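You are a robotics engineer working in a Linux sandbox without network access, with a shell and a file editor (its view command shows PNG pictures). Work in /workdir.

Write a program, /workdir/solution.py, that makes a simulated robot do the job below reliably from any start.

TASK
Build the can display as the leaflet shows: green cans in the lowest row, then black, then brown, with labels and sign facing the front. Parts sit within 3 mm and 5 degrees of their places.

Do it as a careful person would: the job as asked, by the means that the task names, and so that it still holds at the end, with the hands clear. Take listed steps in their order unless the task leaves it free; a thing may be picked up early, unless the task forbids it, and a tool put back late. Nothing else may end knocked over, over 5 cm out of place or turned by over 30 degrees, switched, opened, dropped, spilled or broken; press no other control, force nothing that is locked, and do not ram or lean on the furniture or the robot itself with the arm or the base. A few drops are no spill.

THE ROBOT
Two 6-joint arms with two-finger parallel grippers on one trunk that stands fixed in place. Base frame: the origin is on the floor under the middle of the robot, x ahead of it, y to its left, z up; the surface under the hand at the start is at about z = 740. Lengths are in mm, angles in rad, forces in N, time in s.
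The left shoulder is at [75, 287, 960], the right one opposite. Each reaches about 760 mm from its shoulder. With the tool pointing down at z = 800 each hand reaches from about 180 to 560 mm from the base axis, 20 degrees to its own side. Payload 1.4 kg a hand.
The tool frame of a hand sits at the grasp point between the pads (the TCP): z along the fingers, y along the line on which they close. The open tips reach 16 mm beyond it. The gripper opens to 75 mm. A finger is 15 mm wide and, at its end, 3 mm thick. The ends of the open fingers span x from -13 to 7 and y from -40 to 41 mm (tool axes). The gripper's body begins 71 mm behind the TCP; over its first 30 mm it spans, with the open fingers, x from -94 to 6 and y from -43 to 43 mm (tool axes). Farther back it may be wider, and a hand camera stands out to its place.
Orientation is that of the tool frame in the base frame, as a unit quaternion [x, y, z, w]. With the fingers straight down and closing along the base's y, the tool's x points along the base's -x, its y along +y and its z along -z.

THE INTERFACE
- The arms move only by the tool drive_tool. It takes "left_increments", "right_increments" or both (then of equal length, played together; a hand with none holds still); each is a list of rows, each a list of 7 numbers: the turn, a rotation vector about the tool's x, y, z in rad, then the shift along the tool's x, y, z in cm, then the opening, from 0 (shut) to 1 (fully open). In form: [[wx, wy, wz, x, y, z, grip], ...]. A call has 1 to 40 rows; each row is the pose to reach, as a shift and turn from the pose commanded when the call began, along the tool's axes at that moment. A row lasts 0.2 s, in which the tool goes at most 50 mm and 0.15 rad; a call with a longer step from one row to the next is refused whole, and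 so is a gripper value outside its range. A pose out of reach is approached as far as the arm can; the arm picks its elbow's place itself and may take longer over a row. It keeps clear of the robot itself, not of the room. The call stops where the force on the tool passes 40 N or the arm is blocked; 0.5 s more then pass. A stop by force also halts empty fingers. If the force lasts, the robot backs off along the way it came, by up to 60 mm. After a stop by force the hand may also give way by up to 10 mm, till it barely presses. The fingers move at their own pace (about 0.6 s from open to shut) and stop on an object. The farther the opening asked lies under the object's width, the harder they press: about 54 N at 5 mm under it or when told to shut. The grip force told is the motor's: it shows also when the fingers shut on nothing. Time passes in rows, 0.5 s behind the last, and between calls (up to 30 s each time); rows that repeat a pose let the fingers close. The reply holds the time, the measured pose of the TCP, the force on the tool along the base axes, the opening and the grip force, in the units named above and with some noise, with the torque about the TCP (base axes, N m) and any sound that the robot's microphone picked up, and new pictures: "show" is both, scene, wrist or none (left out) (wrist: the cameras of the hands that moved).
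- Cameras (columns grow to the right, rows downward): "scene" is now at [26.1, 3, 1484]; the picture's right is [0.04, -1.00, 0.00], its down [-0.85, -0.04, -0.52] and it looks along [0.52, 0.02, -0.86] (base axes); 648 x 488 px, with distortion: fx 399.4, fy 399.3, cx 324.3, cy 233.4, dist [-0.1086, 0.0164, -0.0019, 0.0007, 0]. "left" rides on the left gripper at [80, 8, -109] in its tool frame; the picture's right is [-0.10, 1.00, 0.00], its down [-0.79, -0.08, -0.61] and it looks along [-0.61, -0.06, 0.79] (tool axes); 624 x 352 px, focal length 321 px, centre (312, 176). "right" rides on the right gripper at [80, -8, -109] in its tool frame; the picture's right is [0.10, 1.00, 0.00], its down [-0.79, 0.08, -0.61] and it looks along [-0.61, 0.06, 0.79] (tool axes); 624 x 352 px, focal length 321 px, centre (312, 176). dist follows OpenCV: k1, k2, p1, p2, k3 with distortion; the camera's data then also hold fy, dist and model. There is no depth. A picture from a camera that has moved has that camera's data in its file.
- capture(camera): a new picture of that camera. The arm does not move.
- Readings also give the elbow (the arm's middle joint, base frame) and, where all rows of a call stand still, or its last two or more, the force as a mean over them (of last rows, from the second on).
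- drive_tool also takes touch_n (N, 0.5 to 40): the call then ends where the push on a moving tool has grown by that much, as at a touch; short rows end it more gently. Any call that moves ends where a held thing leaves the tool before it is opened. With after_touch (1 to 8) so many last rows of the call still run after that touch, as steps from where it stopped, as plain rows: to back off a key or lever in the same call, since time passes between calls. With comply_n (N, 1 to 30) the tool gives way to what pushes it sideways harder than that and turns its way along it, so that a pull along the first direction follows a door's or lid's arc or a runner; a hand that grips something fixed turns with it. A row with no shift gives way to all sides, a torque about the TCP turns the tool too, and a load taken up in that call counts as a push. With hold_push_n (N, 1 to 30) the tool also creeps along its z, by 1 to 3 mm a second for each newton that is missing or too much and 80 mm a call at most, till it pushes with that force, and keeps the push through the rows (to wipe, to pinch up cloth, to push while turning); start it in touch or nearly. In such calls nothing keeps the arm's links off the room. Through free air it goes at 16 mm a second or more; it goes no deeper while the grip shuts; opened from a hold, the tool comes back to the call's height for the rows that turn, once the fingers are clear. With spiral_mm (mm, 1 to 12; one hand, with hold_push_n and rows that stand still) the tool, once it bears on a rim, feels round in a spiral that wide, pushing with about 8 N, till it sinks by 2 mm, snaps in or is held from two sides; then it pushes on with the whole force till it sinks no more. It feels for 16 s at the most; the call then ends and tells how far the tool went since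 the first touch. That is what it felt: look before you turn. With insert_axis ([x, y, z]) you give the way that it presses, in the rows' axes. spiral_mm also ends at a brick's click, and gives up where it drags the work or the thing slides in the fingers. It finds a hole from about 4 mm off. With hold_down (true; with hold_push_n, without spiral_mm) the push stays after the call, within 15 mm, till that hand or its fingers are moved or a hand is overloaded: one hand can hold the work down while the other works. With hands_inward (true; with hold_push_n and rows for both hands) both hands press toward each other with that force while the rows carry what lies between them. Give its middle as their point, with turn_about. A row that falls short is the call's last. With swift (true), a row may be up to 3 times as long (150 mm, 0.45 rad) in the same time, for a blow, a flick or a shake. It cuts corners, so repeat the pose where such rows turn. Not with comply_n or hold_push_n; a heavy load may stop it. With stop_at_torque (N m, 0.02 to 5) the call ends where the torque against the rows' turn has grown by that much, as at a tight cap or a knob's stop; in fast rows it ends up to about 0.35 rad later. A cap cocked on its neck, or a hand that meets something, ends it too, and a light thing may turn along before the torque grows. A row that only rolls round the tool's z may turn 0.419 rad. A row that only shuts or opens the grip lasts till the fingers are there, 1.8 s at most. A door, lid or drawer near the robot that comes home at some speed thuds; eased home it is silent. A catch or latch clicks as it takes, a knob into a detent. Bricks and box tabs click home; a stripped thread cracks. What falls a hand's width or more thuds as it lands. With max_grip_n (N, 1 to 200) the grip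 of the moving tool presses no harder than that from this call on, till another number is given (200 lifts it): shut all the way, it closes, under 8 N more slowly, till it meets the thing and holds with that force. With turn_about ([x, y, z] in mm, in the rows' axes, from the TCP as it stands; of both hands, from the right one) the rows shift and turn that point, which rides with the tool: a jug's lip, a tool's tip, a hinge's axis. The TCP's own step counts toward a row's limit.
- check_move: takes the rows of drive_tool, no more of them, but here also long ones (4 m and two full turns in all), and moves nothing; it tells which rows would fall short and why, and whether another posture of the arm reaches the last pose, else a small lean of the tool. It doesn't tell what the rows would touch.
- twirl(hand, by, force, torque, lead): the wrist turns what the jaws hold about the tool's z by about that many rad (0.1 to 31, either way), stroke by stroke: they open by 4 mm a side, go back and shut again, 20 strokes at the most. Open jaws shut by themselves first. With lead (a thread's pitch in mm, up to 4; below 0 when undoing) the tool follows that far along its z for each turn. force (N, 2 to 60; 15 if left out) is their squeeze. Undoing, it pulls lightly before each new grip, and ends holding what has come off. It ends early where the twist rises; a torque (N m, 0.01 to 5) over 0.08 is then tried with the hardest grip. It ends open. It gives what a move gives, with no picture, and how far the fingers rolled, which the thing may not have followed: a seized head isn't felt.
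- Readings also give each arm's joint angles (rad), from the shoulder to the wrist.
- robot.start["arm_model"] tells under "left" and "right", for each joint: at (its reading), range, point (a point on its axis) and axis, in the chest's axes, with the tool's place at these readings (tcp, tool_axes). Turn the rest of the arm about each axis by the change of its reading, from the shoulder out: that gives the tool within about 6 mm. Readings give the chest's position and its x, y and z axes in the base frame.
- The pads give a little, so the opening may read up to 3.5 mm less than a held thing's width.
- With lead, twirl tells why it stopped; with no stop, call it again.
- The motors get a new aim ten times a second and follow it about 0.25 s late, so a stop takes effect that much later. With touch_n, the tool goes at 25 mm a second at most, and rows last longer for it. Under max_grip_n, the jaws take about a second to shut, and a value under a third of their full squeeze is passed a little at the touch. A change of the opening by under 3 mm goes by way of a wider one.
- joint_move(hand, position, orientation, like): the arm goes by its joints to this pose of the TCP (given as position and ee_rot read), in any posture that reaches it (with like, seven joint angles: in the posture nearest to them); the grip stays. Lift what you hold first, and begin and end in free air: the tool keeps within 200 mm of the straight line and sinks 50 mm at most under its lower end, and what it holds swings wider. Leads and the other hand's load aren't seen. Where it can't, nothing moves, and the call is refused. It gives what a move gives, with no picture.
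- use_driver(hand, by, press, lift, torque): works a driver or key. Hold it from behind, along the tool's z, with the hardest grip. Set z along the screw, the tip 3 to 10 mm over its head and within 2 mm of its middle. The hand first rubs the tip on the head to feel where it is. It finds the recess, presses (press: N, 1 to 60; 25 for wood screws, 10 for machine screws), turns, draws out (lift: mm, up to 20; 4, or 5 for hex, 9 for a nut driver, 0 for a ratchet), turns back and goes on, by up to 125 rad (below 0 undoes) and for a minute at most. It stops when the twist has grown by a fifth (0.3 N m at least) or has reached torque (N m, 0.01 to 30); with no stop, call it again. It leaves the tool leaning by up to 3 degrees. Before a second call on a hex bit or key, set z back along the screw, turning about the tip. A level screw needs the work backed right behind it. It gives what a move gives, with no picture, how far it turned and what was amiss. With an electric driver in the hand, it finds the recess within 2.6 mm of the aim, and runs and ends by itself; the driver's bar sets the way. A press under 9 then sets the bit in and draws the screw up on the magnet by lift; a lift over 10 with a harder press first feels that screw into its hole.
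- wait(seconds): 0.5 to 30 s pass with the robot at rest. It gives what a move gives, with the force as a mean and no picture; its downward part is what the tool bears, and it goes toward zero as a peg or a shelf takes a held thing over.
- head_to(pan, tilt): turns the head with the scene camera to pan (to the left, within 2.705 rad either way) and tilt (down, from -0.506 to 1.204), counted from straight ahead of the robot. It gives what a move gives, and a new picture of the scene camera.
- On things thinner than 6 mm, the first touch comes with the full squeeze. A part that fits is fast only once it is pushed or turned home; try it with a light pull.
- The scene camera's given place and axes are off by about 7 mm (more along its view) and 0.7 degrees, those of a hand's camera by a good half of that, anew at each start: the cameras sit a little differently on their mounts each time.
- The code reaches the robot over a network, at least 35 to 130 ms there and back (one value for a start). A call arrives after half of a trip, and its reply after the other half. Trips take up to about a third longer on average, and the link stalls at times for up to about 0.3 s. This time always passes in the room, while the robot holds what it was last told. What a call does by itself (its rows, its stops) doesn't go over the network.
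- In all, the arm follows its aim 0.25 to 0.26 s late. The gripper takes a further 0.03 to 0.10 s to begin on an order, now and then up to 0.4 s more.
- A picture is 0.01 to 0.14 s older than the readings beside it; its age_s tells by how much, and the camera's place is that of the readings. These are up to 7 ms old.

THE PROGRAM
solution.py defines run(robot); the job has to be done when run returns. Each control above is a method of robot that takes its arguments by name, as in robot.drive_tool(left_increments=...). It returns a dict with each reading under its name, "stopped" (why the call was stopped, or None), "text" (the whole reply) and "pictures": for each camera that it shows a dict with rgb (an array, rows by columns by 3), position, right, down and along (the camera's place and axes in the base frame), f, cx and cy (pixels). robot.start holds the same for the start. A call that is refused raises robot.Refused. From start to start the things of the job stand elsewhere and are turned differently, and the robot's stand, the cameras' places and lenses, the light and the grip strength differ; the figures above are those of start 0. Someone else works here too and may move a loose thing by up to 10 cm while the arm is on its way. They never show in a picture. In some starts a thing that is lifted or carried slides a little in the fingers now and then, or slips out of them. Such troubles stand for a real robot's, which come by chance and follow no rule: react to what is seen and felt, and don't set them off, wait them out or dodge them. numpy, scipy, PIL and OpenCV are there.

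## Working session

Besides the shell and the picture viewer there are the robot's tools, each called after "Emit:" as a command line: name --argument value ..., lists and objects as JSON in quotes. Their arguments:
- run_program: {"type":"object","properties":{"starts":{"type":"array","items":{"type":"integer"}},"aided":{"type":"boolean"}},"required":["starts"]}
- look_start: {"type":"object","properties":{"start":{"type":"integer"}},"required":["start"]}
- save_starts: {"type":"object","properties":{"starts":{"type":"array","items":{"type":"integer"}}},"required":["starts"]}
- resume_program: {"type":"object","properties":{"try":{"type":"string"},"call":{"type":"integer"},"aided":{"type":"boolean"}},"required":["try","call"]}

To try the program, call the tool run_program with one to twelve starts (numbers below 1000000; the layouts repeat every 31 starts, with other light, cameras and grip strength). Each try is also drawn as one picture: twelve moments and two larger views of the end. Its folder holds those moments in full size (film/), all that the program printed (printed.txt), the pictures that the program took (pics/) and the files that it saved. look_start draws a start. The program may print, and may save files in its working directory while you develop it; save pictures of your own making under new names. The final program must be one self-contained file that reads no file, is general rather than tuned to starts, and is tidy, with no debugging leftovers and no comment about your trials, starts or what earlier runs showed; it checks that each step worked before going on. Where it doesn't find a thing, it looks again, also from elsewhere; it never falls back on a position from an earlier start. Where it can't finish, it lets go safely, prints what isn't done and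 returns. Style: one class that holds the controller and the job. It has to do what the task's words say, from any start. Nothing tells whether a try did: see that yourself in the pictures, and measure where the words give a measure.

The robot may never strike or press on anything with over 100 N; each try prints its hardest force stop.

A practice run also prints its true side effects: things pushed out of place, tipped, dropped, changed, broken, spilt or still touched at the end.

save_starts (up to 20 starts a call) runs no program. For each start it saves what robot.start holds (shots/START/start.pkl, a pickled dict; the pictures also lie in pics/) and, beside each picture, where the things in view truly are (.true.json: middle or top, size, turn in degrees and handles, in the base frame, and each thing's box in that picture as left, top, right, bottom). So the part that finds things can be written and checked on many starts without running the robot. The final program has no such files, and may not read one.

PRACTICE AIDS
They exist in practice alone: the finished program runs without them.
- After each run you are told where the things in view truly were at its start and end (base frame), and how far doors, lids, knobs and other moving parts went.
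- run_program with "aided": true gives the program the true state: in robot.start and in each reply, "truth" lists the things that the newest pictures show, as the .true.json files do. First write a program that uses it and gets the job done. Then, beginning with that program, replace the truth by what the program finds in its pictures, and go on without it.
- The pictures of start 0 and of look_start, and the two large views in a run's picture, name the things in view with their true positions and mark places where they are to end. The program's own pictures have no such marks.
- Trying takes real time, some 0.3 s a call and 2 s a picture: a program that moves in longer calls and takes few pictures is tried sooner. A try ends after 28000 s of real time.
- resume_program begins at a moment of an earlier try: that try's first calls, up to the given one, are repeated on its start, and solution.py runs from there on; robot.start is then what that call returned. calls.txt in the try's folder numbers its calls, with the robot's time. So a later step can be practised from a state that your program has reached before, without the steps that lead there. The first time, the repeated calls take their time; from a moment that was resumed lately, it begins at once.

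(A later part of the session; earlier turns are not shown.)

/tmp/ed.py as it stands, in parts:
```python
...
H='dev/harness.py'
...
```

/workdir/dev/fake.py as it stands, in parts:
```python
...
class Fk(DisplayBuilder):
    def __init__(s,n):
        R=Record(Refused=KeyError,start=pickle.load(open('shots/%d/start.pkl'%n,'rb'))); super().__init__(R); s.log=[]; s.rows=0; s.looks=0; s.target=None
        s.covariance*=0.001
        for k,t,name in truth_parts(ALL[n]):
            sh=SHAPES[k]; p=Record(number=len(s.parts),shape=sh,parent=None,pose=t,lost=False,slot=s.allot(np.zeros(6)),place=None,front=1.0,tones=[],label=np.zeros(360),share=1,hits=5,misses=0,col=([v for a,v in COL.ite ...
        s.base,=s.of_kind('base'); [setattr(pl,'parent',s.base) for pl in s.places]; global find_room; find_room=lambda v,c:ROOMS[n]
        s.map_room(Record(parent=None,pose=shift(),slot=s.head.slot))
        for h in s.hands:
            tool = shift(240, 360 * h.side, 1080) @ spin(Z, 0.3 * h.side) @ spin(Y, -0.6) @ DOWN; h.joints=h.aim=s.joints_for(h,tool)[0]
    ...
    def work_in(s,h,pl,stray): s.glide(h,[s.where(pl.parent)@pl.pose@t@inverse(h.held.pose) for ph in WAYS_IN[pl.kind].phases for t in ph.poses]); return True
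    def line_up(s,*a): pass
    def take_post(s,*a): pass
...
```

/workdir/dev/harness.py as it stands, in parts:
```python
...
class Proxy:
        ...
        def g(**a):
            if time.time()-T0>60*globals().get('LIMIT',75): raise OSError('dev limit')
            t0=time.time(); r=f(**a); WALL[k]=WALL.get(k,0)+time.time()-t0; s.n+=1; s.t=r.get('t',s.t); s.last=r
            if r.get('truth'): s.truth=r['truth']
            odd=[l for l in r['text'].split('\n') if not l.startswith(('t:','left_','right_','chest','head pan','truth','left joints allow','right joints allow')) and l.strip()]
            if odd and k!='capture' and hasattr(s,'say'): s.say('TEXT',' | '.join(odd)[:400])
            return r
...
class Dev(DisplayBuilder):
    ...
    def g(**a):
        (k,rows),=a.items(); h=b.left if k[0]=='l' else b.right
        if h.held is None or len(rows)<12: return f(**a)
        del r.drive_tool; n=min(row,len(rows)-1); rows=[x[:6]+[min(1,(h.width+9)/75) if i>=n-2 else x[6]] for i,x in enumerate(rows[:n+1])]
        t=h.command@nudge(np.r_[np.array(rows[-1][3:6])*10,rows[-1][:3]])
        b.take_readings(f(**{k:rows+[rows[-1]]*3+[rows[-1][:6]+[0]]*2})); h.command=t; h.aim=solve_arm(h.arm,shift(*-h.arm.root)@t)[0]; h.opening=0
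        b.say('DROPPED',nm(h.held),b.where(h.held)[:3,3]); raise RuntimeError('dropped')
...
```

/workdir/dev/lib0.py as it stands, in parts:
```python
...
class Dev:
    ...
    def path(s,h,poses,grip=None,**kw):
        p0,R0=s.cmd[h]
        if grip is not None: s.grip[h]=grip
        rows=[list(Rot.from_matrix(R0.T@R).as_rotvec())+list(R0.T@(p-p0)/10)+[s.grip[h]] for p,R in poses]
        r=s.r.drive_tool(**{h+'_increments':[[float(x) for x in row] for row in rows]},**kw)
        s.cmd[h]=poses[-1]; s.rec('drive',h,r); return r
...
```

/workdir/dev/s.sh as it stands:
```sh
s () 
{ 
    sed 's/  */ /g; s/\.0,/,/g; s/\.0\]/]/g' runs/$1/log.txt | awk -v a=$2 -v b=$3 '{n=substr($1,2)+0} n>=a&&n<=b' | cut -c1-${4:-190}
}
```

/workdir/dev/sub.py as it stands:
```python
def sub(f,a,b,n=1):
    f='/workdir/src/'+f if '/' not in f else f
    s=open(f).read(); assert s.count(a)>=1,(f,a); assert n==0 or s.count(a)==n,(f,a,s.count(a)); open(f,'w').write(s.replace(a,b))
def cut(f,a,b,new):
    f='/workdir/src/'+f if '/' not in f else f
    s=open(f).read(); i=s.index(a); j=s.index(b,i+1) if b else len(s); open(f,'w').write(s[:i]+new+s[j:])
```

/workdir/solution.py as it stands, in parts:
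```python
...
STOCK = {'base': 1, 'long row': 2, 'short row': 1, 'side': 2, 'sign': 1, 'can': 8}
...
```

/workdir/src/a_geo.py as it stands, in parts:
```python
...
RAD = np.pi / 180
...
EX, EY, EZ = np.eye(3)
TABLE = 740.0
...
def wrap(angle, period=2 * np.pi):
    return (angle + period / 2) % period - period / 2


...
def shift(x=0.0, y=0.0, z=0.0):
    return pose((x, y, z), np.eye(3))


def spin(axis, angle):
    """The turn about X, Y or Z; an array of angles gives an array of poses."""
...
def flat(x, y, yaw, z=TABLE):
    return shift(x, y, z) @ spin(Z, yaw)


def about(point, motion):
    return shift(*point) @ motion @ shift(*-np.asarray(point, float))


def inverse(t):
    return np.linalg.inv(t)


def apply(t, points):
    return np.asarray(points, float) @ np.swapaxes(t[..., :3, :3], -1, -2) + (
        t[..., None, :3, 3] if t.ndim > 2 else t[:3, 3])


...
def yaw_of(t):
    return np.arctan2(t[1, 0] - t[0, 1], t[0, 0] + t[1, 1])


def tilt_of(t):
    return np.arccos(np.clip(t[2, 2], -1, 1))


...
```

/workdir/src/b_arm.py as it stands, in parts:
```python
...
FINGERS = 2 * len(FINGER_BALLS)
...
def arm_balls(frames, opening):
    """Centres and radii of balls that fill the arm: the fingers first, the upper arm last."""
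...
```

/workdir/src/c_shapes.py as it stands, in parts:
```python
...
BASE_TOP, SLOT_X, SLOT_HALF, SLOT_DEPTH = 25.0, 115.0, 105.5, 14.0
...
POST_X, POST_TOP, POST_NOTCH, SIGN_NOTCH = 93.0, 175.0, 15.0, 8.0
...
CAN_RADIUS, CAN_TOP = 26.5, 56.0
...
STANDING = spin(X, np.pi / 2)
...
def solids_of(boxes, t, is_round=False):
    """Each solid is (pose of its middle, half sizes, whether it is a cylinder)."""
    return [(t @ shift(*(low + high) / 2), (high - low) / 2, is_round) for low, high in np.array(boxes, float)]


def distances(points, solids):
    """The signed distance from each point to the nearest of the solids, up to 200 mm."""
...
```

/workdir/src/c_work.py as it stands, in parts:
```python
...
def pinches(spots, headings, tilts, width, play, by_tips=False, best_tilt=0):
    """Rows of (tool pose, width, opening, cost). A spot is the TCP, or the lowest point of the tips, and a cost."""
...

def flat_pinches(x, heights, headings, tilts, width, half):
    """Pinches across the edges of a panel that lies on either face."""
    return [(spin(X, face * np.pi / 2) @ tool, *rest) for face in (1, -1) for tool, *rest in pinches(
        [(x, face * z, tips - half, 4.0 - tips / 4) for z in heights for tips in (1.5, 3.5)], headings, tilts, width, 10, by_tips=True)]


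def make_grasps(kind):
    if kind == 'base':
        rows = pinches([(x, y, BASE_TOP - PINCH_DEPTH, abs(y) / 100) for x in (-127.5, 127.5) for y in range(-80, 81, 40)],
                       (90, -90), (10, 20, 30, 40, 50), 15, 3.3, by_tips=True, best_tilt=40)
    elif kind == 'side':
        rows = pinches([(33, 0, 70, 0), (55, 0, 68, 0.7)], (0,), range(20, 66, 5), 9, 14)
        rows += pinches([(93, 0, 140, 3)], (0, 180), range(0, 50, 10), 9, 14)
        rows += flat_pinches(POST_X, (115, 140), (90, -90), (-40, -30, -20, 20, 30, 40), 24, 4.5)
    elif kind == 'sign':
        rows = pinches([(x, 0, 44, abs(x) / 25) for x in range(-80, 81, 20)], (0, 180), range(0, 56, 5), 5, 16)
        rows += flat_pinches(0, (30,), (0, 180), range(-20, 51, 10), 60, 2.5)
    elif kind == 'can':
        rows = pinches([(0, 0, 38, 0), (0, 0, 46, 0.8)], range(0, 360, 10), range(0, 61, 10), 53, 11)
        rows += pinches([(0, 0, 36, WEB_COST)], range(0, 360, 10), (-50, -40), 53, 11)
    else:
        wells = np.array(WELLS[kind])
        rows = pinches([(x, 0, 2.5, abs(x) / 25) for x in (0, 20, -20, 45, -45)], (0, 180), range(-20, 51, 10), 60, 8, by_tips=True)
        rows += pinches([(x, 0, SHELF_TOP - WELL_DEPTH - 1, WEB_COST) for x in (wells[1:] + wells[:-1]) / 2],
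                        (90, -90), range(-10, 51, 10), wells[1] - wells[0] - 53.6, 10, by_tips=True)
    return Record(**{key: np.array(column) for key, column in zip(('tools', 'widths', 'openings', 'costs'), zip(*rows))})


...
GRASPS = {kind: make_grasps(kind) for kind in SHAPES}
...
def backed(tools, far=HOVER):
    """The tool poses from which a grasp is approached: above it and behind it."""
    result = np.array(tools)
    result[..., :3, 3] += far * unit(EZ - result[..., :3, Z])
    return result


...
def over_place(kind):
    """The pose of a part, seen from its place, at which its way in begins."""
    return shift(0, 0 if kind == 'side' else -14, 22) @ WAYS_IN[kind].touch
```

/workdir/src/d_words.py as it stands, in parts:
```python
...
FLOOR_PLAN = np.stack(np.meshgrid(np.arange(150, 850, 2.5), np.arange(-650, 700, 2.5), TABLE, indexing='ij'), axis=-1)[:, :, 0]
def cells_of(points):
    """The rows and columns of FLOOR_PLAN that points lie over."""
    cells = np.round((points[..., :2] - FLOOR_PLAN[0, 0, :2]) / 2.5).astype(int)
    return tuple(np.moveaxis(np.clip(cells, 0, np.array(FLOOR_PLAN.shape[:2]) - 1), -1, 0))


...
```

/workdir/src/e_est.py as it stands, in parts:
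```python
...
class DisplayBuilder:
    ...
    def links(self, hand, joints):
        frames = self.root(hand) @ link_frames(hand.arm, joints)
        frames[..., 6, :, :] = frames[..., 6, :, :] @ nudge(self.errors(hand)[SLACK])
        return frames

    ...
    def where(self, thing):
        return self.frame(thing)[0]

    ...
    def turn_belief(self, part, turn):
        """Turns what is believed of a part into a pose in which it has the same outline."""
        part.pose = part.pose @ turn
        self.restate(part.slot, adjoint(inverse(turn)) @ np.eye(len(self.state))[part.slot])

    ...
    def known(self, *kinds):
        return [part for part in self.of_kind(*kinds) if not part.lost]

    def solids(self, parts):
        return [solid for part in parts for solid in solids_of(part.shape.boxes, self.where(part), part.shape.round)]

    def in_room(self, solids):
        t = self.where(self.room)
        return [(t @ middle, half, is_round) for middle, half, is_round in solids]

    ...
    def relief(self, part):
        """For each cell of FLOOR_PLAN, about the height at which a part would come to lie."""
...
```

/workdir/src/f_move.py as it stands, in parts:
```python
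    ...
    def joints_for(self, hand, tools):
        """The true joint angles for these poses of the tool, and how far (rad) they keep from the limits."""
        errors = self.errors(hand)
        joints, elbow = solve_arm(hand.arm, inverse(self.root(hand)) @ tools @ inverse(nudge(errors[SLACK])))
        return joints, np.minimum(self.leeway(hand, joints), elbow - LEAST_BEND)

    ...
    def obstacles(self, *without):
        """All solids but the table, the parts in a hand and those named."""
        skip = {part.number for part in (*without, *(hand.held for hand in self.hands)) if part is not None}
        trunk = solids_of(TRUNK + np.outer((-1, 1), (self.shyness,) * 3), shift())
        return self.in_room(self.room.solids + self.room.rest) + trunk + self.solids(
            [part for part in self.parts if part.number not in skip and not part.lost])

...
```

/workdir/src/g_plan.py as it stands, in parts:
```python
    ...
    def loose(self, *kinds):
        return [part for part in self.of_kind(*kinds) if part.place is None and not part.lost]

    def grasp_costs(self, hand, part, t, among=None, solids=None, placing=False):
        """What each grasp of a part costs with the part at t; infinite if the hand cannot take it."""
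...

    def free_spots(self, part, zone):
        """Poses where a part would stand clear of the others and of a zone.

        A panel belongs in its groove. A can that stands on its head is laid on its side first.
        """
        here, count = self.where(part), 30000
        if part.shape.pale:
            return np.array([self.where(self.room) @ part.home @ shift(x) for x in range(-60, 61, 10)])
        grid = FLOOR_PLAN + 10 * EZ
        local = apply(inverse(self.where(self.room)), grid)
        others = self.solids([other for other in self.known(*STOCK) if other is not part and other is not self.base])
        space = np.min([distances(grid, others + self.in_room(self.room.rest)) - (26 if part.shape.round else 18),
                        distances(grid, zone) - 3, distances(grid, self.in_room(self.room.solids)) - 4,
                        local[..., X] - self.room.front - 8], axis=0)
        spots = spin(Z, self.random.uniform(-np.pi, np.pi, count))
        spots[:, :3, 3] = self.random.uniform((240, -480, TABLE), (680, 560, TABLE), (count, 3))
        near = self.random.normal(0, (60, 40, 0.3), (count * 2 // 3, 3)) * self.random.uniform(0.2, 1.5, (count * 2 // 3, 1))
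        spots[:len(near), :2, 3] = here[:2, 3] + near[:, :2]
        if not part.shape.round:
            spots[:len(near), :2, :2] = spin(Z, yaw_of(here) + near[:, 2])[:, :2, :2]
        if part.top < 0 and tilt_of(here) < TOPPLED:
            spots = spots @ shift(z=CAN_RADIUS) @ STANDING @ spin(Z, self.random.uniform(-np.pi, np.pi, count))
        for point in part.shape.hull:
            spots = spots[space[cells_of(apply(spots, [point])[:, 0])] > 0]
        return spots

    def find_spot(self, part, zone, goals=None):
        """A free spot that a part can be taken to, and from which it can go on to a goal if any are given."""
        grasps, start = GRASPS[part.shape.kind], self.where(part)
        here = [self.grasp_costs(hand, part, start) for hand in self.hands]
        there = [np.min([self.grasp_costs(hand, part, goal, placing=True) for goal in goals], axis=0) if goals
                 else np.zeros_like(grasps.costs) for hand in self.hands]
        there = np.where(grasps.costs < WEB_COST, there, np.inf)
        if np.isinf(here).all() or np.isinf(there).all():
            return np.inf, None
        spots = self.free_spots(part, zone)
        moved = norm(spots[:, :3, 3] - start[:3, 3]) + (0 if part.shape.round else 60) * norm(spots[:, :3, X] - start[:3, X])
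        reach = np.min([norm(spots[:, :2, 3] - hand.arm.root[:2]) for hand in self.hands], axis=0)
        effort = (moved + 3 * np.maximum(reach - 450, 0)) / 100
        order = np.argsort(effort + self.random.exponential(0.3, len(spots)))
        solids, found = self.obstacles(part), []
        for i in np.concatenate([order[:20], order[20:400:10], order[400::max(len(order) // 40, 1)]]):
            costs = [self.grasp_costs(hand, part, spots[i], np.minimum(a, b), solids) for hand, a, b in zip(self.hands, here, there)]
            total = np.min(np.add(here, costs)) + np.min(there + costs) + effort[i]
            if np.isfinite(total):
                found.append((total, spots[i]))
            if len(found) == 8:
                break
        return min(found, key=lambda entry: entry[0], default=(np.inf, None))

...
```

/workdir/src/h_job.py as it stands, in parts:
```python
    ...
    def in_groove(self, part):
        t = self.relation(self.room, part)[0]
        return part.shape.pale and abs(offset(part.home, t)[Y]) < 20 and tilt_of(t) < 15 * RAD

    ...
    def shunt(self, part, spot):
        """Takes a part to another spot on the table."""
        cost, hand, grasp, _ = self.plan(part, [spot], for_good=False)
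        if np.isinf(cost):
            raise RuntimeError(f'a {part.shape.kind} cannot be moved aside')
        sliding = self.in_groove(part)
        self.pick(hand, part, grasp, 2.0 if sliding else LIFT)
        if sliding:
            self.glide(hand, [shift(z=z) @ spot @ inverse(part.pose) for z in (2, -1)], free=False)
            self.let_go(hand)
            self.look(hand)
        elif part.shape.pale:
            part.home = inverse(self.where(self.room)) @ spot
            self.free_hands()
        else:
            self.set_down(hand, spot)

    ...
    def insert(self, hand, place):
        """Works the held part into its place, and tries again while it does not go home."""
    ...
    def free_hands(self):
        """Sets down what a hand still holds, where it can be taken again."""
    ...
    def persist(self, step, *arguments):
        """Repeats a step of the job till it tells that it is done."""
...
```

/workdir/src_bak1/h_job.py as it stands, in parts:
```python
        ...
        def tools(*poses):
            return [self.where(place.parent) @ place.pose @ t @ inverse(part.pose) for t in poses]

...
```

```bash
cd /workdir; sed -i 's/lost=False,slot=/lost=False,fallen=False,top=FREE,slot=/' dev/fake.py; cat > dev/fk2.py <<'EOF'
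__name__='x'
exec(open('/workdir/dev/fake.py').read())
import copy
_p=print; R=np.random.default_rng(int(sys.argv[2]))
kind=sys.argv[1]
for n in map(int,sys.argv[3:]):
    B=b=Fk(n); print=print_; b.persist(b.set_base); i={'side':int(R.integers(2)),'sign':5,'can':int(R.integers(6,14)),'up':8}[kind]
    for pl in b.places[:i]: b.persist(b.fill,pl)
    pl=b.places[i]; keep=b
    for rep in range(5):
        B=b=copy.deepcopy(keep); b.log=[]; pl=b.places[i]; p=min([q for q in b.loose(pl.kind) if q.col==pl.colour],key=lambda q:-b.where(q)[Y,3]); b.random=np.random.default_rng(rep)
        goal=b.where(b.base)@pl.pose; H=b.relief(p)
        for _ in range(500):
            u=R.uniform(0.2,1.0); xy=(1-u)*b.where(p)[:2,3]+u*goal[:2,3]+R.normal(0,50,2); face=R.choice([-1,1])
            if kind=='can': t=flat(*xy,R.uniform(0,6.3))@STANDING@spin(Z,R.uniform(0,6.3))
            elif kind=='up': t=flat(*xy,0)@spin(X,np.pi)
            else: t=flat(*xy,(1-u)*yaw_of(b.where(p))+u*(yaw_of(b.where(p))+wrap(yaw_of(goal)-yaw_of(b.where(p))))+R.normal(0,.3))@spin(X,face*np.pi/2)
            hull=apply(t,p.shape.hull); hs=H[cells_of(hull)]
            if np.mean(hs==hs.max())>.6 and hs.max()<770 and hull[:,X].min()>200: break
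        else: continue
        t=shift(z=hs.max()-hull[:,Z].min())@t; p.pose=t; p.fallen=True; t0=time.time()
        if kind=='up':
            fl=about(p.shape.middle,spin(X,np.pi)); p.pose=t@fl; p.top=-1
            def look(c,p=p,b=b):
                if p.top<0 and p.parent is None and tilt_of(p.pose)>TOPPLED: p.top=1; b.turn_belief(p,fl)
                return Fk.look(b,c)
            b.look=look; b.find_front=lambda p:0
        try: b.persist(b.fill,pl); r='OK'
        except Exception as e: r='FAIL '+(str(e) if isinstance(e,TimeoutError) else traceback.format_exc())
        L=[x for j,x in enumerate(b.log) if j==0 or x!=b.log[j-1]]
        _p(n,i,np.round(apply(t,p.shape.middle)),'up',np.round(t[:2,Z],1),'face',face,r,'%.0fs'%(time.time()-t0),' '.join(L)[:200],flush=True)
EOF
(OMP_NUM_THREADS=1 timeout 560 python3 dev/fk2.py side 0 1 3 6 8 > /tmp/fl1.txt 2>&1;  OMP_NUM_THREADS=1 timeout 300 python3 dev/fk2.py sign 0 1 3 6 > /tmp/fl3.txt 2>&1 ) & OMP_NUM_THREADS=1 timeout 400 python3 dev/fk2.py can 0 1 3 6 > /tmp/fl2.txt 2>&1;  OMP_NUM_THREADS=1 timeout 150 python3 dev/fk2.py up 0 4 >> /tmp/fl2.txt 2>&1; cat /tmp/fl1.txt /tmp/fl3.txt /tmp/fl2.txt
```

```text
1 1 [430. -43. 770.] up [0.1 1. ] face -1 FAIL  3s !no side is within reach!
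1 1 [ 403. -110.  770.] up [-0.1 -1. ] face 1 FAIL  3s !no side is within reach!
1 1 [ 390. -110.  770.] up [-0.3  1. ] face -1 OK 1s R:si2/70$16
1 1 [393. -93. 770.] up [ 0.2 -1. ] face 1 FAIL  3s !no side is within reach!
1 1 [436. -70. 770.] up [0.2 1. ] face -1 FAIL  2s !no side is within reach!
Traceback (most recent call last):
  File "/workdir/dev/fk2.py", line 7, in <module>
    B=b=Fk(n); print=print_; b.persist(b.set_base); i={'side':int(R.integers(2)),'sign':5,'can':int(R.integers(6,14)),'up':8}[kind]
                             ~~~~~~~~~^^^^^^^^^^^^
  File "<string>", line 2348, in persist
  File "<string>", line 2220, in set_base
  File "<string>", line 23, in reach_for
  File "<string>", line 2003, in reach_for
  File "<string>", line 2018, in enter_slot
TypeError: cannot unpack non-iterable NoneType object
1 5 [568. -29. 742.] up [ 1. -0.] face -1 FAIL  4s !no sign is within reach!
1 5 [556.  40. 742.] up [ 1.  -0.2] face -1 FAIL  4s !no sign is within reach!
1 5 [565. -24. 742.] up [1.  0.2] face -1 FAIL  4s !no sign is within reach!
1 5 [578.  -1. 742.] up [ 1.  -0.1] face -1 FAIL  4s !no sign is within reach!
1 5 [574.  69. 742.] up [ 0.9 -0.4] face -1 FAIL  3s !no sign is within reach!
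1 11 [ 372. -320.  766.] up [ 0.2 -1. ] face 1 FAIL  1s !no can is within reach!
1 11 [ 344. -202.  766.] up [ 0.4 -0.9] face 1 OK 5s [shunt(333,-177)>(330,-193) R:ca4/50$7] R:ca4/0$5
1 11 [ 353. -226.  766.] up [ 0.1 -1. ] face 1 OK 9s [shunt(352,-198)>(351,-205) R:ca4/50$7] R:ca4/20$3
1 11 [ 346. -191.  766.] up [-0.1 -1. ] face -1 OK 5s [shunt(348,-163)>(348,-198) R:ca4/50$6] R:ca4/20$4
1 11 [ 322. -190.  766.] up [ 0.4 -0.9] face 1 OK 6s [shunt(311,-164)>(306,-196) R:ca4/50$6] R:ca4/0$3
Traceback (most recent call last):
  File "/workdir/dev/fk2.py", line 7, in <module>
    B=b=Fk(n); print=print_; b.persist(b.set_base); i={'side':int(R.integers(2)),'sign':5,'can':int(R.integers(6,14)),'up':8}[kind]
                             ~~~~~~~~~^^^^^^^^^^^^
  File "<string>", line 2348, in persist
  File "<string>", line 2220, in set_base
  File "<string>", line 23, in reach_for
  File "<string>", line 2003, in reach_for
  File "<string>", line 2018, in enter_slot
TypeError: cannot unpack non-iterable NoneType object
Traceback (most recent call last):
  File "/workdir/dev/fk2.py", line 7, in <module>
    B=b=Fk(n); print=print_; b.persist(b.set_base); i={'side':int(R.integers(2)),'sign':5,'can':int(R.integers(6,14)),'up':8}[kind]
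                             ~~~~~~~~~^^^^^^^^^^^^
  File "<string>", line 2348, in persist
  File "<string>", line 2220, in set_base
  File "<string>", line 23, in reach_for
  File "<string>", line 2003, in reach_for
  File "<string>", line 2018, in enter_slot
TypeError: cannot unpack non-iterable NoneType object
```

```bash
cd /workdir; sed -i 's/    def line_up(s,\*a): pass/    def line_up(s,*a): pass\n    def enter_slot(s,*a): pass/' dev/fake.py; cat > dev/fk3.py <<'EOF'
__name__='x'
exec(open('/workdir/dev/fake.py').read())
_p=print
B=b=Fk(1); print=print_; b.persist(b.set_base); print=_p
def show(p,t,placing,lab):
    G=GRASPS[p.shape.kind]; idx=np.flatnonzero(G.widths>20)
    for h in b.hands:
        c=b.grasp_costs(h,p,t,placing=placing)[idx]; lw=b.joints_for(h,t@G.tools[idx])[1]
        print(lab,h.name[0],''.join('.' if l<0.02 else 'x' if np.isinf(x) else str(min(9,int(x/3))) for x,l in zip(c,lw)))
for i in range(6):
    pl=b.places[i]
    if pl.kind in('side','sign'):
        p=b.loose(pl.kind)[0]; show(p,b.where(b.base)@pl.pose,True,'goal%d'%i); keep=p.pose
        if i!=1:
          for yaw in (0,90,180,270):
            for face in (1,-1):
                t=flat(400,-30,yaw*RAD,765+4.5)@spin(X,face*np.pi/2)@shift(*-p.shape.middle) if i<5 else flat(330,280,yaw*RAD,742.5)@spin(X,face*np.pi/2)@shift(*-p.shape.middle)
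                p.pose=t; show(p,t,False,'%3d %2d'%(yaw,face))
        p.pose=keep
    print=print_; b.persist(b.fill,pl); print=_p
EOF
OMP_NUM_THREADS=1 python3 dev/fk3.py; sed -n 1,30p src/b_arm.py
```

```text
goal0 l ...................................................111111......111111......111111......111111...
goal0 r 111.........111.........111.........111.........................................................
  0  1 l ..........................................................44..........22..........44..........23
  0  1 r ..................................................x44xx44.....x22xx22.....544xxx4.....322xxx2...
  0 -1 l 555......444333......223445......444333......223................................................
  0 -1 r ...444.........222.........444.........222......................................................
 90  1 l .........................................................444.........222.........444.........222
 90  1 r .........................................................444.........222.........444.........222
 90 -1 l ........44xx........32xx.......x4xxx.......x2xxx................................................
 90 -1 r ........x4xx........x2xxx.......5xxxx.......3xxx................................................
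180  1 l .................................................x4444.......x2223.......x4444.......x2223......
180  1 r .........................................................444.........222.........444.........222
180 -1 l ...444.........222.........444.........222......................................................
180 -1 r x45...x4444xx33...x3222xx54...x4444xx32...x2222x................................................
270  1 l ...................................................4xx.........2xx.........xxxxx5......xxxxx3...
270  1 r .................................................x44xx.......x22xx.......44xxx.......32xxx......
270 -1 l ....44..........22..........44..........23......................................................
270 -1 r ...444.........222.........444.........222......................................................
goal1 l ......................................................211.........111.........x11.........x11...
goal1 r 12x......22112x......211112......211112......111................................................
goal5 l xxxxxx....xxx...xxxxxx....xxx...................................
goal5 r ..xxx...xxxxxx....xxx...xxxxxx..................................
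  0  1 l ................................11112xx.........11112xx.........
  0  1 r ................................................................
  0 -1 l 11112xx.........11112xx.........................................
  0 -1 r ................................................................
 90  1 l ................................11112x..1111112.11111x..1111112.
 90  1 r ......................................xx..............xx........
 90 -1 l 11112x..1111112.11111x..1111112.................................
 90 -1 r ......xx..............xx........................................
180  1 l ........................................11112xx.........11112xx.
180  1 r ................................................................
180 -1 l ........11112xx.........11112xx.................................
180 -1 r ................................................................
270  1 l ................................1111112.11112x..1111112.11111x..
270  1 r ..............................................xx..............xx
270 -1 l 1111112.11112x..1111112.11111x..................................
270 -1 r ..............xx..............xx................................


# ------------------------------------------------------------------ the arms

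JOINTS = [0, 1, 3, 4, 5, 6]
JOINT_AXES = (Z, Y, Y, Y, X, Z)
LINK_MASSES = ((1, (132, 0, 0), 1.4), (2, (126, 0, 0), 1.0), (3, (0, 0, -74), 0.45),
               (4, (0, 0, -35), 0.4), (6, (-40, 0, -90), 0.65))
STIFFNESS = np.array([80, 80, 80, 5, 5, 5]) * 1000.0
FRICTION_LAG = np.array([[9, 27, 22, 22, 15, 15], [-9, -19, -22, -20, -16, -15]]) / 1000
SCATTER = np.array([2.0, 0.0, 5.0, 3.0, 3.0, 2.5]) / 1000
SHOULDER, STILL = 1, 2
WRIST_LEAD = 0.8
LEAST_BEND = 0.12
FULL_OPENING = 75.0
TIP = 15.5
DOWN = spin(Y, np.pi)

# Balls (x, y, z, radius) that fill a finger, with y counted from its pad, and the rest of a hand.
FINGER_BALLS = np.array([
    (4.5, 1, 14.5, 1), (-4.5, 1, 14.5, 1), (5, 2, 7, 2), (-3, 2, 7, 2), (-10, 2, 7, 2),
    (5, 2.5, -2, 2.5), (-6, 2.5, -2, 2.5), (-17, 2.5, -2, 2.5), (5, 3.5, -14, 3.5),
    (-6, 3.5, -14, 3.5), (-16, 3.5, -14, 3.5), (-26, 3.5, -14, 3.5), (2, 7, -32, 7),
    (-18, 7, -32, 7), (-38, 7, -32, 7), (-2, 11, -54, 11), (-26, 11, -54, 11), (-52, 11, -54, 11)])
PALM_BALLS = np.array(
    [(x, y, -86, 17) for x in (-9, -33, -56, -79) for y in (-33, -11, 11, 33)]
    + [(-45, 0, z, 36) for z in (-125, -165)]
    + [(87, 0, -117, 25), (50, 0, -135, 12), (20, 0, -140, 12)])
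FINGERS = 2 * len(FINGER_BALLS)
```

```bash
cd /workdir; for f in $(grep -l "left the\|slipped out\|no longer" runs/0[0-3]*/log.txt | grep -v 034_ | grep -v 033_); do echo "== $f"; grep -B3 "slipped out" $f | grep "reach\|TEXT\|slipped\|insert" | cut -c1-200 | head -5; done 2>/dev/null | head -60; for d in runs/0[12][0-9]_* runs/03[0-2]_*; do grep -c " let go" $d/log.txt 2>/dev/null; done | paste -sd+ | bc
```

```text
== runs/017_start6/log.txt
== runs/027_start6/log.txt
[237 435s] TEXT stopped in row 9 (left hand): the held thing left the tool; the commanded pose is now the measured one
[238 438s] PRINT Setback: a short row slipped out of the fingers
== runs/028_start2/log.txt
== runs/031_start6/log.txt
[452 846s]  insert green can 1 of the lowest row
[453 850s] TEXT stopped in row 10 (right hand): the held thing left the tool; the commanded pose is now the measured one
[453 850s] PRINT Setback: a part slipped out of the right handbash: bc: command not found
```

```bash
cd /workdir; grep -H "held thing left" runs/*/log.txt runs/*/printed.txt 2>/dev/null| grep -v "03[34]_" | cut -c1-150; cat runs/0[12][0-9]_*/log.txt runs/03[0-2]_*/log.txt | grep -c " let go"; . dev/s.sh; s 027_start6 228 240 160; s 031_start6 444 462 160
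```

```text
runs/017_start6/log.txt:[53 94s] PRINT Setback: the right arm stopped: stopped in row 7 (right hand): the held thing left the tool; the commanded pose
runs/027_start6/log.txt:[237 435s] TEXT stopped in row 9 (left hand): the held thing left the tool; the commanded pose is now the measured one
runs/027_start6/log.txt:[237 435s] PRINT Setback: the left arm stopped: stopped in row 9 (left hand): the held thing left the tool; the commanded pose
runs/028_start2/log.txt:[49 113s] TEXT stopped in row 9 (left hand): the held thing left the tool; the commanded pose is now the measured one
runs/028_start2/log.txt:[49 113s] PRINT Setback: the left arm stopped: stopped in row 9 (left hand): the held thing left the tool; the commanded pose 
runs/031_start6/log.txt:[453 850s] TEXT stopped in row 10 (right hand): the held thing left the tool; the commanded pose is now the measured one
runs/031_start6/log.txt:[453 850s] PRINT Setback: the right arm stopped: stopped in row 10 (right hand): the held thing left the tool; the commanded p
runs/017_start6/printed.txt:[53] Setback: the right arm stopped: stopped in row 7 (right hand): the held thing left the tool; the commanded pose is no
runs/027_start6/printed.txt:[237] Setback: the left arm stopped: stopped in row 9 (left hand): the held thing left the tool; the commanded pose is now
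runs/028_start2/printed.txt:[49] Setback: the left arm stopped: stopped in row 9 (left hand): the held thing left the tool; the commanded pose is now 
runs/031_start6/printed.txt:[453] Setback: the right arm stopped: stopped in row 10 (right hand): the held thing left the tool; the commanded pose is 
169
[233 429s] shut 23.9 off [-3.3 -0.3 -1.5] [ 0.1 -0.6 -0.1]
[237 435s] TEXT stopped in row 9 (left hand): the held thing left the tool; the commanded pose is now the measured one
[237 435s] PRINT Setback: the left arm stopped: stopped in row 9 (left hand): the held thing left the tool; the commanded pose is now the measured one
[238 438s] PRINT Setback: a short row slipped out of the fingers
[450 844s] shut 51.7 off [-1.2 0.3 0.6] [ 0.1 -0.1 -0.4]
[452 846s] insert green can 1 of the lowest row
[453 850s] TEXT stopped in row 10 (right hand): the held thing left the tool; the commanded pose is now the measured one
[453 850s] PRINT Setback: the right arm stopped: stopped in row 10 (right hand): the held thing left the tool; the commanded pose is now the measured one
[453 850s] PRINT Setback: a part slipped out of the right hand
[454 850s] look scene 12 seen; side4*0.12/1.00/0
[458 862s] reach right can9 est [ 326.1 -198.3 740. ] yaw -107.6 tilt 0.0 TRUE [317, -191, 768] -108.0 0 z[740, 796] grasp 65 [ 0. 0. 38.] tilt 20
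```

```bash
cd /workdir; cat > dev/fk3.py <<'EOF'
__name__='x'
exec(open('/workdir/dev/fake.py').read())
_p=print
B=b=Fk(1); print=print_; b.persist(b.set_base)
for pl in b.places[:5]: b.persist(b.fill,pl)
print=_p
p=b.loose('sign')[0]; t=b.where(b.base)@b.places[5].pose; G=GRASPS['sign']; idx=np.flatnonzero(G.widths>20)[:16]; h=b.left; print(t[:3,3])
S=b.obstacles(p)
for i in idx:
    tools=np.array([t@G.tools[i],backed(t@G.tools[i]),t@over_place('sign')@G.tools[i]]); j,lw=b.joints_for(h,tools)
    c,r=arm_balls(b.links(h,j),72.); g=distances(c,S)-r; k=np.unravel_index(g.argmin(),g.shape); si=np.argmin([distances(c[k][None],[s])[0] for s in S])
    own=distances(c[:2,FINGERS:],solids_of(p.shape.boxes,t))-r[FINGERS:]
    print(i,tools[0][:3,Z],'cam',tools[0][:3,X],lw,j[0],'gap %.0f'%g.min(),k,c[k],S[si][0][:3,3],'own %.0f'%own.min())
EOF
OMP_NUM_THREADS=1 python3 dev/fk3.py
```

```text
[473.  -2. 903.]
216 [ 0.94  0.34 -0.  ] cam [-0.34  0.94  0.  ] [ 0.14  0.06 -0.45] [ 1.    0.93  1.72 -1.07  2.92 -1.57] gap 24 (np.int64(0), np.int64(35)) [424.6  -69.33 886.  ] [429.    -2.   844.98] own 50
217 [ 0.98  0.17 -0.  ] cam [-0.17  0.98  0.  ] [ 0.31  0.24 -0.27] [ 1.    0.85  1.88 -1.16  2.74 -1.57] gap 24 (np.int64(0), np.int64(35)) [413.63 -62.59 886.  ] [429.    -2.   844.98] own 67
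218 [ 1. -0. -0.] cam [ 0.  1. -0.] [ 0.24  0.3  -0.21] [ 0.98  0.79  2.03 -1.25  2.55 -1.57] gap 24 (np.int64(0), np.int64(35)) [404.5 -54.  886. ] [429.    -2.   844.98] own 81
219 [ 0.98 -0.17 -0.  ] cam [ 0.17  0.98 -0.  ] [ 0.16  0.22 -0.2 ] [ 0.95  0.74  2.16 -1.32  2.35 -1.57] gap 24 (np.int64(0), np.int64(34)) [400.09 -18.23 886.  ] [429.    -2.   844.98] own 82
220 [ 0.94 -0.34 -0.  ] cam [ 0.34  0.94 -0.  ] [ 0.09  0.15 -0.2 ] [ 0.9   0.69  2.27 -1.39  2.12 -1.57] gap 24 (np.int64(0), np.int64(33)) [406.13  14.59 886.  ] [429.    -2.   844.98] own 68
221 [ 0.87 -0.5  -0.  ] cam [ 0.5   0.87 -0.  ] [ 0.04  0.1  -0.2 ] [ 0.84  0.66  2.36 -1.45  1.88 -1.57] gap 24 (np.int64(0), np.int64(33)) [410.06  23.27 886.  ] [429.    -2.   844.98] own 46
222 [ 0.77 -0.64 -0.  ] cam [ 0.64  0.77 -0.  ] [ 0.    0.06 -0.2 ] [ 0.76  0.64  2.41 -1.48  1.63 -1.57] gap 18 (np.int64(0), np.int64(54)) [424.89 139.85 933.  ] [473.   113.   838.48] own 23
223 [ 0.64 -0.77 -0.  ] cam [ 0.77  0.64 -0.  ] [-0.01  0.06 -0.17] [ 0.66  0.64  2.43 -1.49  1.36 -1.57] gap 4 (np.int64(0), np.int64(54)) [451.26 143.55 933.  ] [473.   113.   838.48] own 1
224 [ 0.94 -0.34 -0.  ] cam [-0.34 -0.94 -0.  ] [-0.01  0.05 -0.27] [ 0.67  0.63  2.44 -1.5   1.89  1.57] gap 24 (np.int64(0), np.int64(15)) [407.49  18.35 886.  ] [429.    -2.   844.98] own 50
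225 [ 0.98 -0.17 -0.  ] cam [-0.17 -0.98 -0.  ] [ 0.    0.08 -0.31] [ 0.76  0.64  2.41 -1.48  2.16  1.57] gap 24 (np.int64(0), np.int64(15)) [404.95   9.35 886.  ] [429.    -2.   844.98] own 67
226 [ 1.  0. -0.] cam [ 0. -1. -0.] [ 0.04  0.12 -0.35] [ 0.84  0.66  2.35 -1.44  2.41  1.57] gap 24 (np.int64(0), np.int64(15)) [404.5  -0.  886. ] [429.    -2.   844.98] own 81
227 [ 0.98  0.17 -0.  ] cam [ 0.17 -0.98 -0.  ] [ 0.1   0.18 -0.44] [ 0.9   0.69  2.27 -1.39  2.65  1.57] gap 24 (np.int64(0), np.int64(15)) [404.25  -9.41 886.  ] [429.    -2.   844.98] own 82
228 [ 0.94  0.34 -0.  ] cam [ 0.34 -0.94 -0.  ] [ 0.16  0.1  -0.64] [ 0.95  0.74  2.16 -1.32  2.87  1.57] gap 24 (np.int64(0), np.int64(15)) [406.13 -18.59 886.  ] [429.    -2.   844.98] own 68
229 [0.87 0.5  0.  ] cam [ 0.5  -0.87 -0.  ] [-0.02 -0.99 -1.16] [ 0.98  0.79  2.02 -1.24  3.08  1.57] gap 24 (np.int64(0), np.int64(15)) [410.06 -27.27 886.  ] [429.    -2.   844.98] own 46
230 [0.77 0.64 0.  ] cam [ 0.64 -0.77 -0.  ] [-1.12 -1.23 -1.64] [ 1.    1.39  0.72  2.6   3.02 -1.57] gap 18 (np.int64(0), np.int64(54)) [ 424.89 -143.85  933.  ] [ 473.   -117.    838.47] own 23
231 [0.64 0.77 0.  ] cam [ 0.77 -0.64 -0.  ] [-1.36 -1.43 -1.59] [ 1.    1.62  0.24  2.85  2.84 -1.57] gap -1 (np.int64(0), np.int64(54)) [ 442.66 -134.22  933.81] [ 473.   -117.    838.47] own 3
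```

```bash
cd /workdir; cat > /tmp/e4.py <<'EOF'
import sys; sys.path.insert(0,'/workdir/dev')
from sub import *
cut('c_work.py','def flat_pinches','def make_grasps','')
sub('c_work.py','''        rows += flat_pinches(0, (30,), (0, 180), range(-20, 51, 10), 60, 2.5)
''','')
sub('c_work.py','''        rows += flat_pinches(POST_X, (115, 140), (90, -90), (-40, -30, -20, 20, 30, 40), 24, 4.5)
''','''        for face in (1, -1):
            across_post = pinches([(POST_X, face * z, -1, 3) for z in (115, 140)] + [(POST_X, face * 115, -3, 3.6)],
                                  (90, -90), (-40, -30, -20, 20, 30, 40), 24, 10, by_tips=True)
            rows += [(spin(X, face * np.pi / 2) @ tool, *rest) for tool, *rest in across_post]
''')
cut('g_plan.py','    def free_spots','    def find_spot','''    def free_spots(self, part, zone):
        """Poses where a part would rest clear of the others and of a zone.

        A panel stays in its groove, or else lies on the base. A can that stands on its head is laid down first.
        """
        here, count = self.where(part), 30000
        if self.in_groove(part):
            return np.array([self.where(self.room) @ part.home @ shift(x) for x in range(-60, 61, 10)])
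        spots = spin(Z, self.random.uniform(-np.pi, np.pi, count))
        if part.shape.pale:
            spots[:, :3, 3] = apply(self.where(self.base), self.random.normal((0, 0, BASE_TOP + 4.5), (30, 30, 0), (count, 3)))
            spots, zone = spots @ spin(X, self.random.choice((-0.5, 0.5), count) * np.pi) @ shift(*-part.shape.middle), []
        else:
            spots[:, :3, 3] = self.random.uniform((240, -480, TABLE), (680, 560, TABLE), (count, 3))
            near = self.random.normal(0, (60, 40, 0.3), (count * 2 // 3, 3)) * self.random.uniform(0.2, 1.5, (count * 2 // 3, 1))
            spots[:len(near), :2, 3] = here[:2, 3] + near[:, :2]
            if not part.shape.round:
                spots[:len(near), :2, :2] = spin(Z, yaw_of(here) + near[:, 2])[:, :2, :2]
        if part.top < 0 and tilt_of(here) < TOPPLED:
            spots = spots @ shift(z=CAN_RADIUS) @ STANDING @ spin(Z, self.random.uniform(-np.pi, np.pi, count))
        grid = FLOOR_PLAN + 10 * EZ
        others = self.solids([other for other in self.known(*STOCK) if other is not part and other is not self.base])
        space = np.min([distances(grid, others + self.in_room(self.room.rest)) - (26 if part.shape.round else 18),
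                        distances(grid, zone) - 3, distances(grid, self.in_room(self.room.solids)) - 4,
                        apply(inverse(self.where(self.room)), grid)[..., X] - self.room.front - 8], axis=0)
        for point in part.shape.hull:
            spots = spots[space[cells_of(apply(spots, [point])[:, 0])] > 0]
        return spots

''')
sub('h_job.py','''        elif part.shape.pale:
            part.home = inverse(self.where(self.room)) @ spot
            self.free_hands()
''','')
sub('h_job.py','''            if part.shape.pale:
                self.insert(hand, Record''','''            if part.shape.pale and hand.width < 15:
                self.insert(hand, Record''')
EOF
python3 /tmp/e4.py; (OMP_NUM_THREADS=1 timeout 560 python3 dev/fk2.py side 0 1 3 6 8 9 10 > /tmp/fl1.txt 2>&1 ) & OMP_NUM_THREADS=1 timeout 400 python3 dev/fk2.py can 0 3 6 8 > /tmp/fl2.txt 2>&1;  OMP_NUM_THREADS=1 timeout 150 python3 dev/fk2.py up 0 4 >> /tmp/fl2.txt 2>&1; cat /tmp/fl1.txt /tmp/fl2.txt
```

```text
1 1 [430. -43. 770.] up [0.1 1. ] face -1 OK 3s [shunt(391,-87)>(395,-112) L:si2/70$16] R:si2/60$19
1 1 [ 403. -110.  770.] up [-0.1 -1. ] face 1 FAIL  11s !no side is within reach!
1 1 [ 390. -110.  770.] up [-0.3  1. ] face -1 OK 1s R:si2/70$16
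1 1 [393. -93. 770.] up [ 0.2 -1. ] face 1 FAIL  14s !no side is within reach!
1 1 [436. -70. 770.] up [0.2 1. ] face -1 OK 2s [shunt(394,-112)>(385,-112) R:si2/110$17] R:si2/60$18
3 0 [420.  66. 770.] up [-0.2 -1. ] face 1 OK 5s [shunt(398,121)>(397,159) !a side cannot be moved aside! [shunt(398,121)>(388,229) !a side cannot be moved aside! [shunt(398,121)>(457,192) !a side cannot be moved aside! [shunt(398,121)>(363,207) !a 
3 0 [415. 197. 770.] up [0.2 1. ] face -1 OK 3s [shunt(375,154)>(404,232) L:si1/110$13] R:si1/70$17
3 0 [417. 108. 770.] up [-0. -1.] face 1 OK 4s [shunt(386,158)>(396,156) !a side cannot be moved aside! [shunt(386,158)>(420,135) L:si1/110$13] L:si1/50$12
3 0 [396.  69. 770.] up [-0.2  1. ] face -1 OK 3s [shunt(375,14)>(365,192) R:si1/130$18] R:si1/70$18
3 0 [407. 119. 770.] up [-0.1  1. ] face -1 OK 3s [shunt(380,67)>(401,254) L:si1/110$18] R:si1/70$17
6 0 [423.  34. 770.] up [-0.1  1. ] face -1 OK 3s [shunt(394,-17)>(362,-57) L:si1/70$16] R:si1/70$18
6 0 [358.  19. 770.] up [ 0. -1.] face 1 FAIL  17s [shunt(323,67)>(380,63) !a side cannot be moved aside! [shunt(323,67)>(332,72) !a side cannot be moved aside! [shunt(323,67)>(377,115) !a side cannot be moved aside! [shunt(323,67)>(327,76) !a side ca
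6 0 [387.   8. 770.] up [0.1 1. ] face -1 OK 3s [shunt(350,-37)>(331,106) R:si1/110$17] R:si1/70$18
6 0 [358.  23. 770.] up [ 0.1 -1. ] face 1 OK 11s [shunt(320,69)>(328,64) !a side cannot be moved aside! [shunt(320,69)>(379,122) !a side cannot be moved aside! [shunt(320,69)>(353,82) !a side cannot be moved aside! [shunt(320,69)>(335,-25) !a side c
6 0 [346. -28. 770.] up [ 0. -1.] face 1 OK 3s [shunt(313,21)>(380,17) L:si1/110$15] L:si1/60$11
8 0 [407. -55. 770.] up [0. 1.] face -1 OK 3s [shunt(372,-103)>(367,-87) L:si1/70$16] R:si1/70$18
8 0 [416.  32. 770.] up [0.1 1. ] face -1 OK 3s [shunt(378,-12)>(399,-51) L:si1/70$16] R:si1/70$18
8 0 [413.  34. 770.] up [-0.1 -1. ] face 1 FAIL  18s [shunt(384,85)>(384,89) !a side cannot be moved aside! [shunt(384,85)>(379,88) !a side cannot be moved aside! [shunt(384,85)>(377,69) !a side cannot be moved aside! [shunt(384,85)>(370,78) !a side can
8 0 [408.  94. 770.] up [0.6 0.8] face -1 OK 2s [shunt(351,77)>(373,-2) L:si1/110$10] R:si1/70$9
8 0 [426. -55. 770.] up [0.1 1. ] face -1 OK 4s [shunt(388,-100)>(388,-99) L:si1/70$16] R:si1/70$18
9 0 [435. 287. 744.] up [0.1 1. ] face -1 OK 3s [shunt(397,242)>(408,168) L:si1/110$12] R:si1/70$18
9 0 [394. 136. 770.] up [-0.4 -0.9] face 1 OK 1s L:si1/60$15
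9 0 [355.  81. 770.] up [-0.4  0.9] face -1 OK 4s !no side is within reach! [shunt(343,23)>(346,149) R:si1/120$18] R:si1/70$19
9 0 [424.  39. 770.] up [ 0.4 -0.9] face 1 OK 1s [shunt(376,72)>(355,81) L:si1/110$17] L:si1/60$12
9 0 [405.  -1. 770.] up [ 0.5 -0.9] face 1 OK 2s [shunt(351,24)>(357,24) !a side cannot be moved aside! [shunt(351,24)>(370,78) L:si1/110$17] L:si1/60$12
10 0 [384.  -3. 770.] up [0.3 0.9] face -1 OK 3s [shunt(336,-38)>(365,89) R:si1/110$16] R:si1/70$18
10 0 [384. 129. 770.] up [0.4 0.9] face -1 OK 3s [shunt(333,98)>(381,123) L:si1/110$13] R:si1/70$17
10 0 [397. 123. 770.] up [ 0.4 -0.9] face 1 FAIL  11s [shunt(347,154)>(361,154) !a side cannot be moved aside! [shunt(347,154)>(361,156) !a side cannot be moved aside! [shunt(347,154)>(351,155) !a side cannot be moved aside! [shunt(347,154)>(362,139) !a 
10 0 [386.  78. 770.] up [0.1 1. ] face -1 OK 3s [shunt(350,31)>(320,94) L:si1/110$17] R:si1/70$18
10 0 [391. 134. 770.] up [0.2 1. ] face -1 OK 2s [shunt(349,93)>(391,110) L:si1/110$12] R:si1/70$18
3 11 [498. -46. 780.] up [-0.5 -0.9] face -1 OK 7s [shunt(512,-22)>(506,-205) R:ca6/40$16] [shunt(507,-205)>(501,-212) R:ca6/0$1] R:ca6/30$9
3 11 [477. -55. 780.] up [-0.9  0.5] face -1 FAIL  1s !no can is within reach!
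3 11 [ 576. -240.  766.] up [ 0.2 -1. ] face 1 FAIL  126s !no can is within reach!
3 11 [570. -61. 766.] up [-0.2 -1. ] face 1 OK 9s [shunt(575,-33)>(481,-198) R:ca6/40$21] [shunt(482,-198)>(480,-202) R:ca6/0$1] R:ca6/30$9
3 11 [432. -57. 780.] up [ 0.7 -0.7] face -1 FAIL  127s !no can is within reach!
6 12 [ 394. -168.  780.] up [-0.4  0.9] face 1 FAIL  1s !no can is within reach!
6 12 [ 595. -105.  766.] up [0.6 0.8] face 1 FAIL  1s !no can is within reach!
6 12 [ 628. -182.  766.] up [-0.3  1. ] face 1 FAIL  1s !no can is within reach!
6 12 [ 429. -156.  780.] up [0.5 0.9] face -1 FAIL  1s !no can is within reach!
6 12 [ 404. -157.  780.] up [-0.9 -0.5] face 1 OK 6s [shunt(428,-144)>(288,-181) R:ca6/40$17] R:ca6/20$4
8 8 [ 518. -212.  780.] up [ 0.9 -0.4] face 1 FAIL  1s !no can is within reach!
8 8 [ 496. -251.  780.] up [-1. -0.] face 1 OK 7s [shunt(524,-251)>(463,-354) R:ca9/40$18] R:ca9/20$3
8 8 [ 473. -177.  780.] up [-0.9  0.4] face -1 FAIL  1s !no can is within reach!
8 8 [ 545. -271.  780.] up [ 1.  -0.3] face 1 FAIL  1s !no can is within reach!
8 8 [ 470. -276.  780.] up [-1.   0.2] face 1 OK 5s [shunt(497,-281)>(475,-361) R:ca9/40$16] R:ca9/20$3
4 8 [515. -81. 782.] up [ 0. -0.] face -1 FAIL  4s [shunt(515,-81)>(505,-309) R:ca9/60$12] !no can is within reach!
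4 8 [ 472. -133.  782.] up [ 0. -0.] face -1 FAIL  6s [shunt(472,-133)>(365,-156) !a can cannot be moved aside! [shunt(472,-133)>(510,-376) R:ca9/60$10] !no can is within reach!
4 8 [ 548. -102.  782.] up [ 0. -0.] face -1 OK 27s [shunt(548,-102)>(521,-226) R:ca9/60$10] !no can is within reach! [shunt(524,-282)>(573,-260) R:ca9/50$19] [shunt(573,-260)>(507,-280) R:ca9/10$2] R:ca9/40$5
4 8 [ 555. -118.  782.] up [ 0. -0.] face 1 OK 55s [shunt(555,-118)>(436,469) !a can cannot be moved aside! !no can is within reach! [shunt(555,-118)>(423,299) !a can cannot be moved aside! [shunt(555,-118)>(498,-231) !a can cannot be moved aside! [sh
```

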